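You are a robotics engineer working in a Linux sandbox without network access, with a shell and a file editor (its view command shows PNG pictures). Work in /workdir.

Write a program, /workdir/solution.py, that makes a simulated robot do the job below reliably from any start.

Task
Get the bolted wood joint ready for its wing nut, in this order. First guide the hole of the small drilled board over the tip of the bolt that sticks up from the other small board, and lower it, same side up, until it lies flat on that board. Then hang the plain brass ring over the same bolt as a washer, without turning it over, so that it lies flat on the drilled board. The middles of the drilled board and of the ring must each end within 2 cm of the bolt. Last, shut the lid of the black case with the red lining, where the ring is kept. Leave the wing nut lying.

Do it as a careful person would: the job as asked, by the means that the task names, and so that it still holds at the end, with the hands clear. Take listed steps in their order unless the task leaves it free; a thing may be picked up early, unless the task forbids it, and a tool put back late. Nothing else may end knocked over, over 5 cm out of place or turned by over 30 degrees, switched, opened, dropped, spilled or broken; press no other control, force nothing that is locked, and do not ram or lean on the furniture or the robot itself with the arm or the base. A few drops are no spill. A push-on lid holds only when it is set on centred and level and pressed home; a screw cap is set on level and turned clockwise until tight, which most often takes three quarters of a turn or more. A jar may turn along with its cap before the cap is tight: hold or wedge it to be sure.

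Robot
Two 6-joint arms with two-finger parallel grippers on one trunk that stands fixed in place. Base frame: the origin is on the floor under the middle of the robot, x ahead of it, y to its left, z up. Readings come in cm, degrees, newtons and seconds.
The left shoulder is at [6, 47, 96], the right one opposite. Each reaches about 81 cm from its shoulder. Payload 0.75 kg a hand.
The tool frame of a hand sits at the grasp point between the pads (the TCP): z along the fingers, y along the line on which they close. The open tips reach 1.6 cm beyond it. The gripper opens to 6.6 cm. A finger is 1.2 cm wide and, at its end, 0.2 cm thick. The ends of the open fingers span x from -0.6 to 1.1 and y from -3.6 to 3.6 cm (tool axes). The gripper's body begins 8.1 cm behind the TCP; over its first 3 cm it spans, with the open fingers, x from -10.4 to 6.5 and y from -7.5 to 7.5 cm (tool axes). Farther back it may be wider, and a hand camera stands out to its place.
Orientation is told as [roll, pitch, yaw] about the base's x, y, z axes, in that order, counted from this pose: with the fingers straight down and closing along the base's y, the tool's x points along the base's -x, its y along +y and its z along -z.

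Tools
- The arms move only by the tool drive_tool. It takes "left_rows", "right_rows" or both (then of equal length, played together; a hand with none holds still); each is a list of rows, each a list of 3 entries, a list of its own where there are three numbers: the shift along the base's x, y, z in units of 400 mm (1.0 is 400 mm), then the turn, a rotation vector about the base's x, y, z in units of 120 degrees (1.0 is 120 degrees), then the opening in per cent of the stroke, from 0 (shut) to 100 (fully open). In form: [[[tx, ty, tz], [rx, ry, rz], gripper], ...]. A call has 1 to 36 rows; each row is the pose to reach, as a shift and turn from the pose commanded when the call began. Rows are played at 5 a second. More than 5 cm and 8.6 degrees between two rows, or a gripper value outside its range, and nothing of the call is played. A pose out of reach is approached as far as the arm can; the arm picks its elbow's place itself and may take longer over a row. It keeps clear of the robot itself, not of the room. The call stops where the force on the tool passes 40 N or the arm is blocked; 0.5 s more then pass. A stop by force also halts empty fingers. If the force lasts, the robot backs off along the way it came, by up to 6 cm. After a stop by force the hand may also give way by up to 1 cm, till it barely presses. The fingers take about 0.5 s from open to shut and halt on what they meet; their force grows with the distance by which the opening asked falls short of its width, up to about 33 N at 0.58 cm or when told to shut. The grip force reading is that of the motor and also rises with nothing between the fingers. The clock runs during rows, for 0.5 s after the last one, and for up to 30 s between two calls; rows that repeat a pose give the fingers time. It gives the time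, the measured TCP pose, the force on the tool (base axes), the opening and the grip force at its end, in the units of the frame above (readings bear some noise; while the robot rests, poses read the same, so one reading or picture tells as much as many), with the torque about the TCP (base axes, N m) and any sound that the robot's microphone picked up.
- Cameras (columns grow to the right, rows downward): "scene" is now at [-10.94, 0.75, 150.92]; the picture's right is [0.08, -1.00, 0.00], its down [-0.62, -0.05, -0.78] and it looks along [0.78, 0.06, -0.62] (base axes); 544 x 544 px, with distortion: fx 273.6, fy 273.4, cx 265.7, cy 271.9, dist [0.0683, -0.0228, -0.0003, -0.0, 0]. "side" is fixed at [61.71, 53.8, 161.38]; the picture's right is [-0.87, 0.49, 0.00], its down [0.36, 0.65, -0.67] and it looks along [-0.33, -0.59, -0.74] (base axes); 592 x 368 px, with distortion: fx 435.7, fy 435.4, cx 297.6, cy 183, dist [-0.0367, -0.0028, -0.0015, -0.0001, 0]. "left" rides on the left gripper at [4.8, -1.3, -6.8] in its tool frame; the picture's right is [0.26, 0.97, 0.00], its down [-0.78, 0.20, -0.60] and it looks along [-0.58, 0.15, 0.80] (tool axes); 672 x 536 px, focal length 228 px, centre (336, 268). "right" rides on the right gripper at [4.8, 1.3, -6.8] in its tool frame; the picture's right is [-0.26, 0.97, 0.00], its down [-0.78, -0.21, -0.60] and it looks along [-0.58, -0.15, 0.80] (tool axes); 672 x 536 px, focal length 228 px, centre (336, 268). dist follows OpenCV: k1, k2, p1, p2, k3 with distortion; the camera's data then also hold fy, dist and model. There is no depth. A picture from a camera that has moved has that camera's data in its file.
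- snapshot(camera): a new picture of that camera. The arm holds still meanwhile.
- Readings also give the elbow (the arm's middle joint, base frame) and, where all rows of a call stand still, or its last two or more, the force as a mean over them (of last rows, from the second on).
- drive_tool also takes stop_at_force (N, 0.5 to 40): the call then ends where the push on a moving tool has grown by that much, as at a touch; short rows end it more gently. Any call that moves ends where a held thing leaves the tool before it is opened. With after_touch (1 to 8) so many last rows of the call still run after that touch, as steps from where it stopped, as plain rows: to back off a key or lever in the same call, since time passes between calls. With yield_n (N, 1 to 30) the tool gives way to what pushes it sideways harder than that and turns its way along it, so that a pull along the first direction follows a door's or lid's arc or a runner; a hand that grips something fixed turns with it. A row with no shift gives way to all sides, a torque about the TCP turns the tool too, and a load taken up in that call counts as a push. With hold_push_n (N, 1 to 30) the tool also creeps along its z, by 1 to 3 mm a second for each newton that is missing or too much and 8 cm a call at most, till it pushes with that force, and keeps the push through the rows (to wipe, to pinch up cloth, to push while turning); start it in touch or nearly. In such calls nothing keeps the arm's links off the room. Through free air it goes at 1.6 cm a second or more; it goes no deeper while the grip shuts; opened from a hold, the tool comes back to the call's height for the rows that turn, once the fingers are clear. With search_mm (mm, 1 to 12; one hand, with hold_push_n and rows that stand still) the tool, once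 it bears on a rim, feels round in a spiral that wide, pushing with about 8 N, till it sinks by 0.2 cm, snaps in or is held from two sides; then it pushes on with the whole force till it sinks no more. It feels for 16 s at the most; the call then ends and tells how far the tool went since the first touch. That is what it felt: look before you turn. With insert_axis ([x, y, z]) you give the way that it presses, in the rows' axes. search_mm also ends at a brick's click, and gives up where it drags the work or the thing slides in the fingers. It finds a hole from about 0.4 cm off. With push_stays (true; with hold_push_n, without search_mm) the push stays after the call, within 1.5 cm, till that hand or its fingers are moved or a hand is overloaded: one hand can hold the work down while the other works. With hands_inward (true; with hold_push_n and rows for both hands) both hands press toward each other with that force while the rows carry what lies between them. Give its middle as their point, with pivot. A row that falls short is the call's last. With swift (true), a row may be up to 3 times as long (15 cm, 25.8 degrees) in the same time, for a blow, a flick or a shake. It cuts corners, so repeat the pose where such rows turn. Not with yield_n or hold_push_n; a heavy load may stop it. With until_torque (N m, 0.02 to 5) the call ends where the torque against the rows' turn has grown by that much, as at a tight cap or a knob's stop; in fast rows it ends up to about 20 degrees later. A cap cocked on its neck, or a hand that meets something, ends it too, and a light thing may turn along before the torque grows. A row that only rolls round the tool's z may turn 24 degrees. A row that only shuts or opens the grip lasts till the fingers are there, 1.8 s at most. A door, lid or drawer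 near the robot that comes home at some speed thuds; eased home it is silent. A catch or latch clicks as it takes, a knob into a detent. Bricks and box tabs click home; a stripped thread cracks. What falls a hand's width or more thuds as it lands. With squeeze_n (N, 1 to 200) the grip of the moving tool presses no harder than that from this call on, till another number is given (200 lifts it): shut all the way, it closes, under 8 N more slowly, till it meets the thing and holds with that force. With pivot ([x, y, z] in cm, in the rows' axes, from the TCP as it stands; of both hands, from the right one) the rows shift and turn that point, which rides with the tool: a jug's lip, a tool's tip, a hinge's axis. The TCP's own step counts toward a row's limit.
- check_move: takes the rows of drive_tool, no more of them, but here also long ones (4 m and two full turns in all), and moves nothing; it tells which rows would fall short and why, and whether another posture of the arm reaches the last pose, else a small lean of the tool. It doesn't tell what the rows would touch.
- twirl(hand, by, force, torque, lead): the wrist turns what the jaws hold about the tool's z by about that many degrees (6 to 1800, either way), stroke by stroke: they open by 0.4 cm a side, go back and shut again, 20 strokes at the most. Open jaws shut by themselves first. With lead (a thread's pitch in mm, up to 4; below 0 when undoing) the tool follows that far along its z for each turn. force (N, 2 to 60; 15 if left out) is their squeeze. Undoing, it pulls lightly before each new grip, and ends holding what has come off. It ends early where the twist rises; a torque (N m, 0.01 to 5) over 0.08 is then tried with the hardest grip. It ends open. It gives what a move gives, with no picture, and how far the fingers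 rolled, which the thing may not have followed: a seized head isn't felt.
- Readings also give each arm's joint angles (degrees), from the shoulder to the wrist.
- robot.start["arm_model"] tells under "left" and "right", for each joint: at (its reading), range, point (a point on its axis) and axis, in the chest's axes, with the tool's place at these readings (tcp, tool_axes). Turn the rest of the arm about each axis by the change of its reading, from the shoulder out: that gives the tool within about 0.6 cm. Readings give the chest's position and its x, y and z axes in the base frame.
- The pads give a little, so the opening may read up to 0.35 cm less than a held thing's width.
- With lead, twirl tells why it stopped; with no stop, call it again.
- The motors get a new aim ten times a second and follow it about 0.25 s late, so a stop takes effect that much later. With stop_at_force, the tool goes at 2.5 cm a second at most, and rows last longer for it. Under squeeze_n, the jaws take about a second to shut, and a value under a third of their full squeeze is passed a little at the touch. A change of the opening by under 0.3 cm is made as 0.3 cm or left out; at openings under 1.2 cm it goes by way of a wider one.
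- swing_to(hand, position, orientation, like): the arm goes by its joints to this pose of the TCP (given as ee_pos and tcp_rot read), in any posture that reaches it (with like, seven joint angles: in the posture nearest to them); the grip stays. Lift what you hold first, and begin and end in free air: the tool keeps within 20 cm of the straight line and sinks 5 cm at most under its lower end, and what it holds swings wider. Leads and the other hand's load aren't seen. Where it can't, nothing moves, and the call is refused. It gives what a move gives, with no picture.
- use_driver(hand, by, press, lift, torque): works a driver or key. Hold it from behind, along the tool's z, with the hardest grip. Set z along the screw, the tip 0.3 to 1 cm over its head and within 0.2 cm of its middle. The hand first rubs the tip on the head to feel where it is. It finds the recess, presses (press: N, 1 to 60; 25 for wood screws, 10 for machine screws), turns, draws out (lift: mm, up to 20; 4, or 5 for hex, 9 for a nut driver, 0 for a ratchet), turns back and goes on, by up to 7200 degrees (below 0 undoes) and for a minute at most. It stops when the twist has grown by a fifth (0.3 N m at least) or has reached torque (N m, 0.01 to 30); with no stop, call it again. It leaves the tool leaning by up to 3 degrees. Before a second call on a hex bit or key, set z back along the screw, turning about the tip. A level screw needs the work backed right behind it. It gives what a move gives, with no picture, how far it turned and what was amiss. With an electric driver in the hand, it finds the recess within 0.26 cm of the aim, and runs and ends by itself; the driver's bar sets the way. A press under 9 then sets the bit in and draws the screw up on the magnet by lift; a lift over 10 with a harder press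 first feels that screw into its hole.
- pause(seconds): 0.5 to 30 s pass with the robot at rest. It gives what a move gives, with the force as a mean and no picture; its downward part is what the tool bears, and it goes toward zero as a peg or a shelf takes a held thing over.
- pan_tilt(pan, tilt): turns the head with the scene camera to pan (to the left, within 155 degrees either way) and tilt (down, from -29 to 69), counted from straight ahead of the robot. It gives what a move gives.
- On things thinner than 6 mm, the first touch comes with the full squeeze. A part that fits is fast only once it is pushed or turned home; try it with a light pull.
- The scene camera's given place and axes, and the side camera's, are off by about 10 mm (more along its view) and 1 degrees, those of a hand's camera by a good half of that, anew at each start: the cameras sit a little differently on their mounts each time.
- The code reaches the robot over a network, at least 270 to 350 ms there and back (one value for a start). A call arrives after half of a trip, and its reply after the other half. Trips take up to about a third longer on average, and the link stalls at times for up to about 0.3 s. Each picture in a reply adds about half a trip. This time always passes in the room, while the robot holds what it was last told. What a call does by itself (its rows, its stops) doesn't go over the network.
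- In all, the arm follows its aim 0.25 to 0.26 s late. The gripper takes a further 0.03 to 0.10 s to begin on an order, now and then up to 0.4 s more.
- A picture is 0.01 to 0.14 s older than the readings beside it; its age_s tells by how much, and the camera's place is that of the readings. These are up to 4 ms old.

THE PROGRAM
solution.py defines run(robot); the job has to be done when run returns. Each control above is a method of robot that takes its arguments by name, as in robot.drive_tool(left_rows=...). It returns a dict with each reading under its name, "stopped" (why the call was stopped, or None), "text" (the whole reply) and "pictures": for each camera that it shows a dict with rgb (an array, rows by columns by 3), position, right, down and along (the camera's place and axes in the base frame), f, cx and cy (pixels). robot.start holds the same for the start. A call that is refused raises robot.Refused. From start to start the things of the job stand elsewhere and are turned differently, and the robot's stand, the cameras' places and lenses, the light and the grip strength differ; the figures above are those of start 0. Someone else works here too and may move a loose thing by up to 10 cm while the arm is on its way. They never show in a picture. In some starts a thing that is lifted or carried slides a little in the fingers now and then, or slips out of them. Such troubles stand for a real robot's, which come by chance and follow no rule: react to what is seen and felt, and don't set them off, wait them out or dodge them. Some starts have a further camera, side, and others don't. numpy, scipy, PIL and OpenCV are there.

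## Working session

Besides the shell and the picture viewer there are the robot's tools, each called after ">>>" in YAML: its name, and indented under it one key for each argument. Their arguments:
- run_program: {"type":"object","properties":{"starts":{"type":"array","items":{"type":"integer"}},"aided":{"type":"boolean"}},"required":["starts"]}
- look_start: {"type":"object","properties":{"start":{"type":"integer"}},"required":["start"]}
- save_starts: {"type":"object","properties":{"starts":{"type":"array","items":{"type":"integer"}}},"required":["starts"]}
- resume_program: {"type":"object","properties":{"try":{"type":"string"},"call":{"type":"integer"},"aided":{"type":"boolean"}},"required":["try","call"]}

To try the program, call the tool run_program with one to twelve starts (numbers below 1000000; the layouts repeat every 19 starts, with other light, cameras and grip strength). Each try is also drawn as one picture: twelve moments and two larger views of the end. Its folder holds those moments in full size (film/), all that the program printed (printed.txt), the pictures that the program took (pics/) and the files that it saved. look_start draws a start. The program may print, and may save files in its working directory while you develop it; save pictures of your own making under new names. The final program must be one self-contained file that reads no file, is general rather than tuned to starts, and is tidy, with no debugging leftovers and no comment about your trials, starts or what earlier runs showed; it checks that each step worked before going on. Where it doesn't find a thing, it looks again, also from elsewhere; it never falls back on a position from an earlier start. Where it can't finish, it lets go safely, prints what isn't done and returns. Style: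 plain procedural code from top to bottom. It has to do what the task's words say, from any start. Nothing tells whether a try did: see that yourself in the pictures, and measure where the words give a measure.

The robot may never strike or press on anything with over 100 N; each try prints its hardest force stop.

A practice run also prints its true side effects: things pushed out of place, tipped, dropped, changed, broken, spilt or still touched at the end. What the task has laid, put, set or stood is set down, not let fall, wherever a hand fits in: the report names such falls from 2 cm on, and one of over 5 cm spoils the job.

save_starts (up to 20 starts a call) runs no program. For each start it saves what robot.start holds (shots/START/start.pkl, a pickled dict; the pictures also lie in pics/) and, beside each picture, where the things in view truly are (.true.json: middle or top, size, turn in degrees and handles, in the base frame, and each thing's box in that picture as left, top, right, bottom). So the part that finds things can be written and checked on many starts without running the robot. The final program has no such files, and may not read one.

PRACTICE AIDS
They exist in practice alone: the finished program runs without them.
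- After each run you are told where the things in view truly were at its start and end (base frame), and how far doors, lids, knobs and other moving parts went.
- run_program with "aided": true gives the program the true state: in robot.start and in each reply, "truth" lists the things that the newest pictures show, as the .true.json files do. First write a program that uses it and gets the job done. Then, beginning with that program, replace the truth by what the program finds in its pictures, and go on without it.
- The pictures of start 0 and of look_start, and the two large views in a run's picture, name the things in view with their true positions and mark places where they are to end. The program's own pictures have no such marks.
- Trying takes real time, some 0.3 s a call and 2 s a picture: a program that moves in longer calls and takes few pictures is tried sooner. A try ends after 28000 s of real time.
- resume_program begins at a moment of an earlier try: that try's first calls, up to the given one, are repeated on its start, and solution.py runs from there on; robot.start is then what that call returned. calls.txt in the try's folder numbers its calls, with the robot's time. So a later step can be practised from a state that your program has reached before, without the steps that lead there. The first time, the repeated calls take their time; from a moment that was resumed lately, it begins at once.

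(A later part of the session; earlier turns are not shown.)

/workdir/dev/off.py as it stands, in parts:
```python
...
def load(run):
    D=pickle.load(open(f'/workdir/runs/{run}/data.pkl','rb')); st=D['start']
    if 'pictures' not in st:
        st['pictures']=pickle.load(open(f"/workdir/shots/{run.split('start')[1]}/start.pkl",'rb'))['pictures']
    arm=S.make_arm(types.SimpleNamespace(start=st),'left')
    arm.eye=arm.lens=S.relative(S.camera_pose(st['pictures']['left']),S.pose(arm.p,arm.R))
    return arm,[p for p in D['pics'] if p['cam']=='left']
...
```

```bash
cd /workdir && cmp solution.py dev/final_053.txt && cmp solution.py runs/053_start173/solution.py && echo same; grep -nE 'DEV|truth|open\(|pickle|log\(' solution.py | grep -v 'np.log\|stands_open'; python - <<'E'
import glob,cv2,numpy as np,json
rows=[]
for s in (166,169,173):
    fs=sorted(glob.glob(f'runs/053_start{s}/pics/*_left.png'))[1:]
    Z=[json.load(open(f.replace('.png','.json')))['position'] for f in fs]
    print(s,[(f.split('/')[-1][:3],round(z[2])) for f,z in zip(fs,Z)])
    tiles=[]
    for f in fs[5:-2:2][:12]:
        im=cv2.resize(cv2.imread(f)[0:440,116:556],(250,250)); cv2.putText(im,f'{s}/'+f.split('/')[-1][:3],(3,15),0,0.5,(255,255,255),1); tiles.append(im)
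    im=cv2.resize(cv2.imread(fs[-3])[0:440,116:556],(250,250)); tiles=tiles[:11]+[im]
    while len(tiles)<12: tiles.append(tiles[0]*0)
    rows+= [np.hstack(tiles[:6]),np.hstack(tiles[6:])]
cv2.imwrite('/tmp/m.png',np.vstack(rows))
E
```

```text
same
166 [('007', 113), ('009', 108), ('011', 108), ('015', 108), ('018', 101), ('020', 95), ('022', 92), ('025', 90), ('027', 90), ('033', 102), ('036', 101), ('038', 95), ('041', 92), ('043', 90), ('045', 90), ('049', 98), ('053', 98), ('055', 97), ('060', 98), ('062', 97), ('065', 97), ('075', 101), ('078', 106), ('081', 106), ('084', 98), ('086', 96), ('089', 94), ('095', 97), ('104', 101), ('108', 108), ('132', 107), ('140', 107)]
169 [('008', 113), ('010', 108), ('012', 108), ('016', 108), ('019', 100), ('021', 94), ('023', 92), ('026', 90), ('028', 90), ('035', 102), ('037', 100), ('039', 95), ('042', 92), ('044', 90), ('046', 90), ('050', 97), ('052', 97), ('055', 98), ('067', 100), ('069', 106), ('073', 106), ('077', 99), ('079', 96), ('081', 95), ('088', 97), ('098', 101), ('102', 107), ('125', 106), ('136', 106)]
173 [('007', 113), ('009', 108), ('011', 108), ('015', 108), ('018', 101), ('020', 95), ('025', 101), ('028', 95), ('030', 92), ('032', 90), ('035', 90), ('041', 102), ('043', 101), ('046', 95), ('048', 92), ('050', 90), ('053', 90), ('058', 98), ('062', 98), ('064', 97), ('075', 101), ('077', 106), ('081', 106), ('085', 98), ('087', 96), ('089', 95), ('096', 97), ('104', 101), ('108', 108), ('132', 109), ('142', 109)]
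```

View /tmp/m.png

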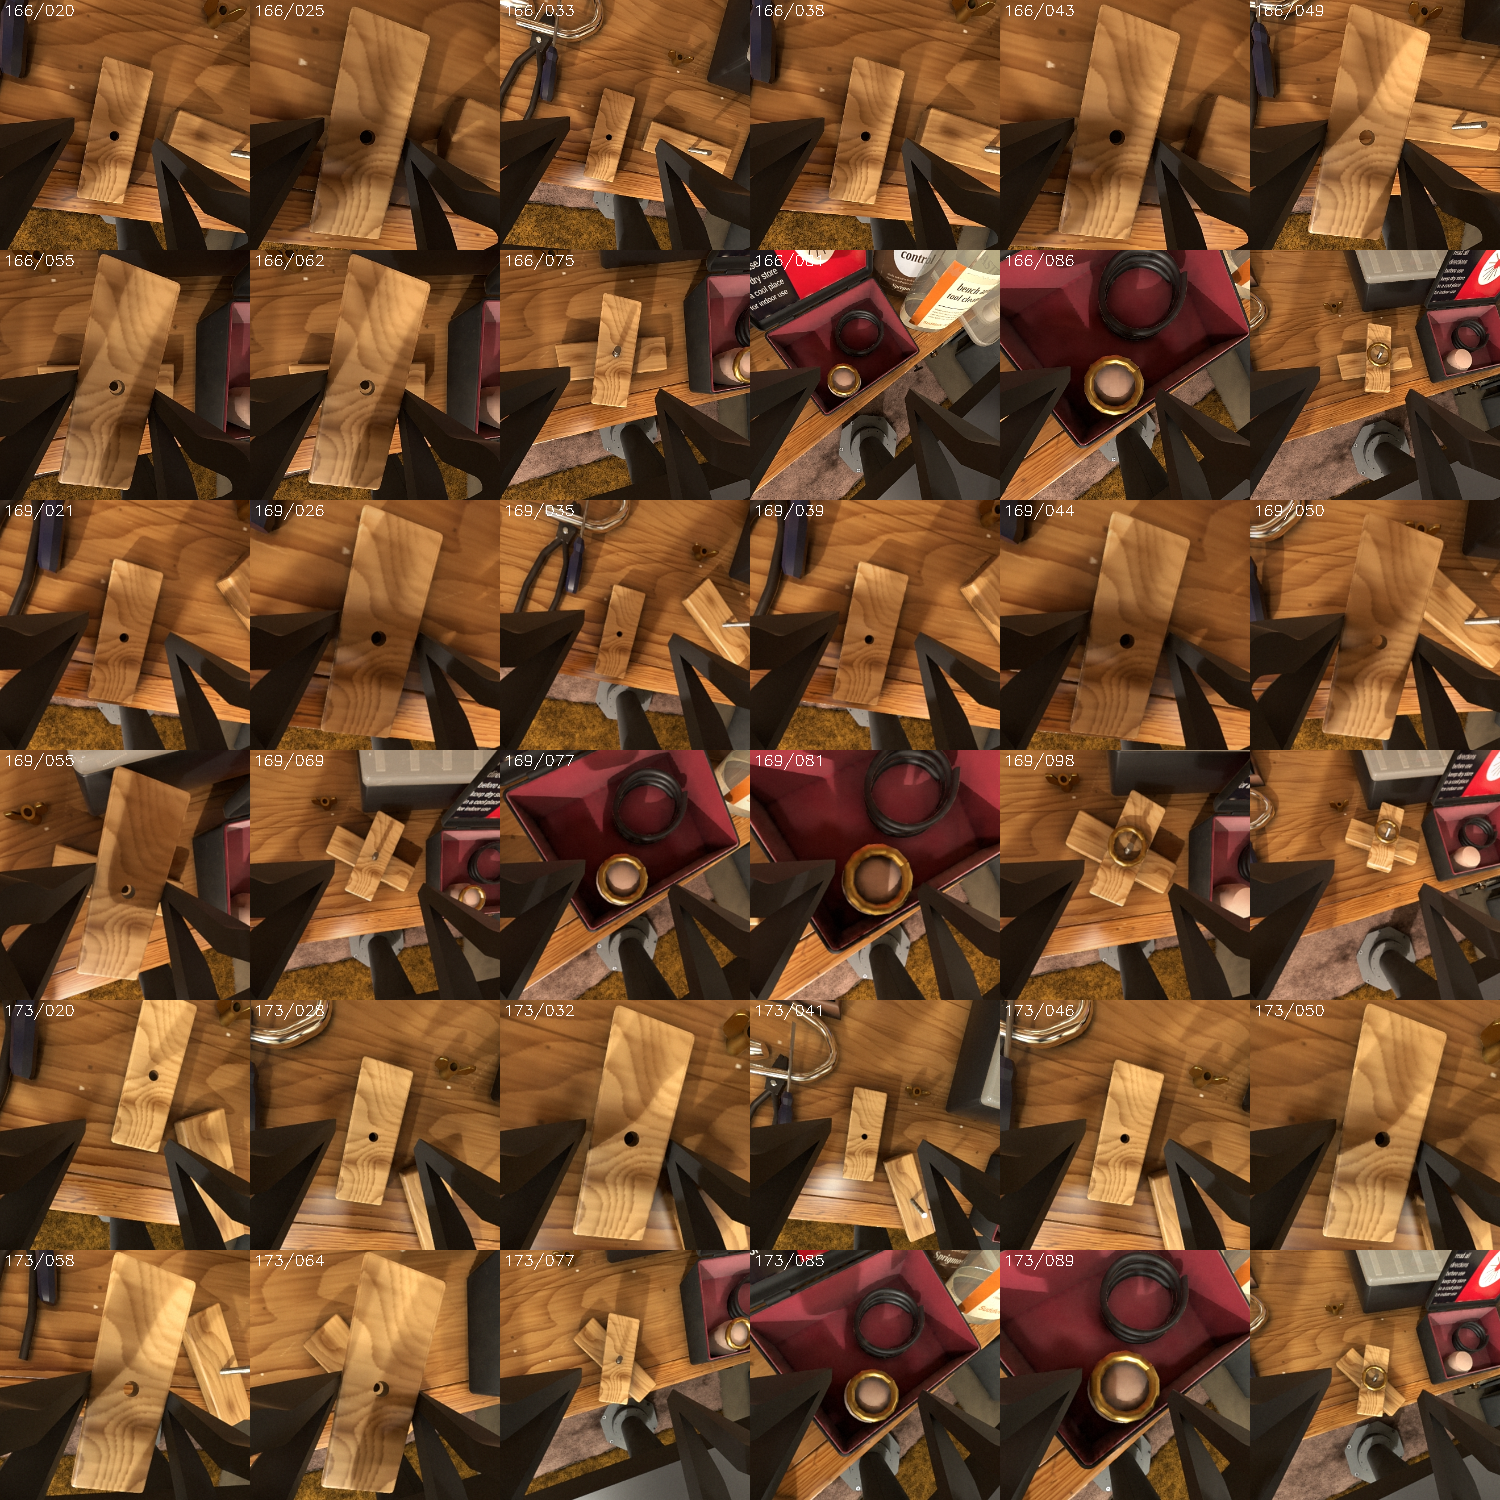

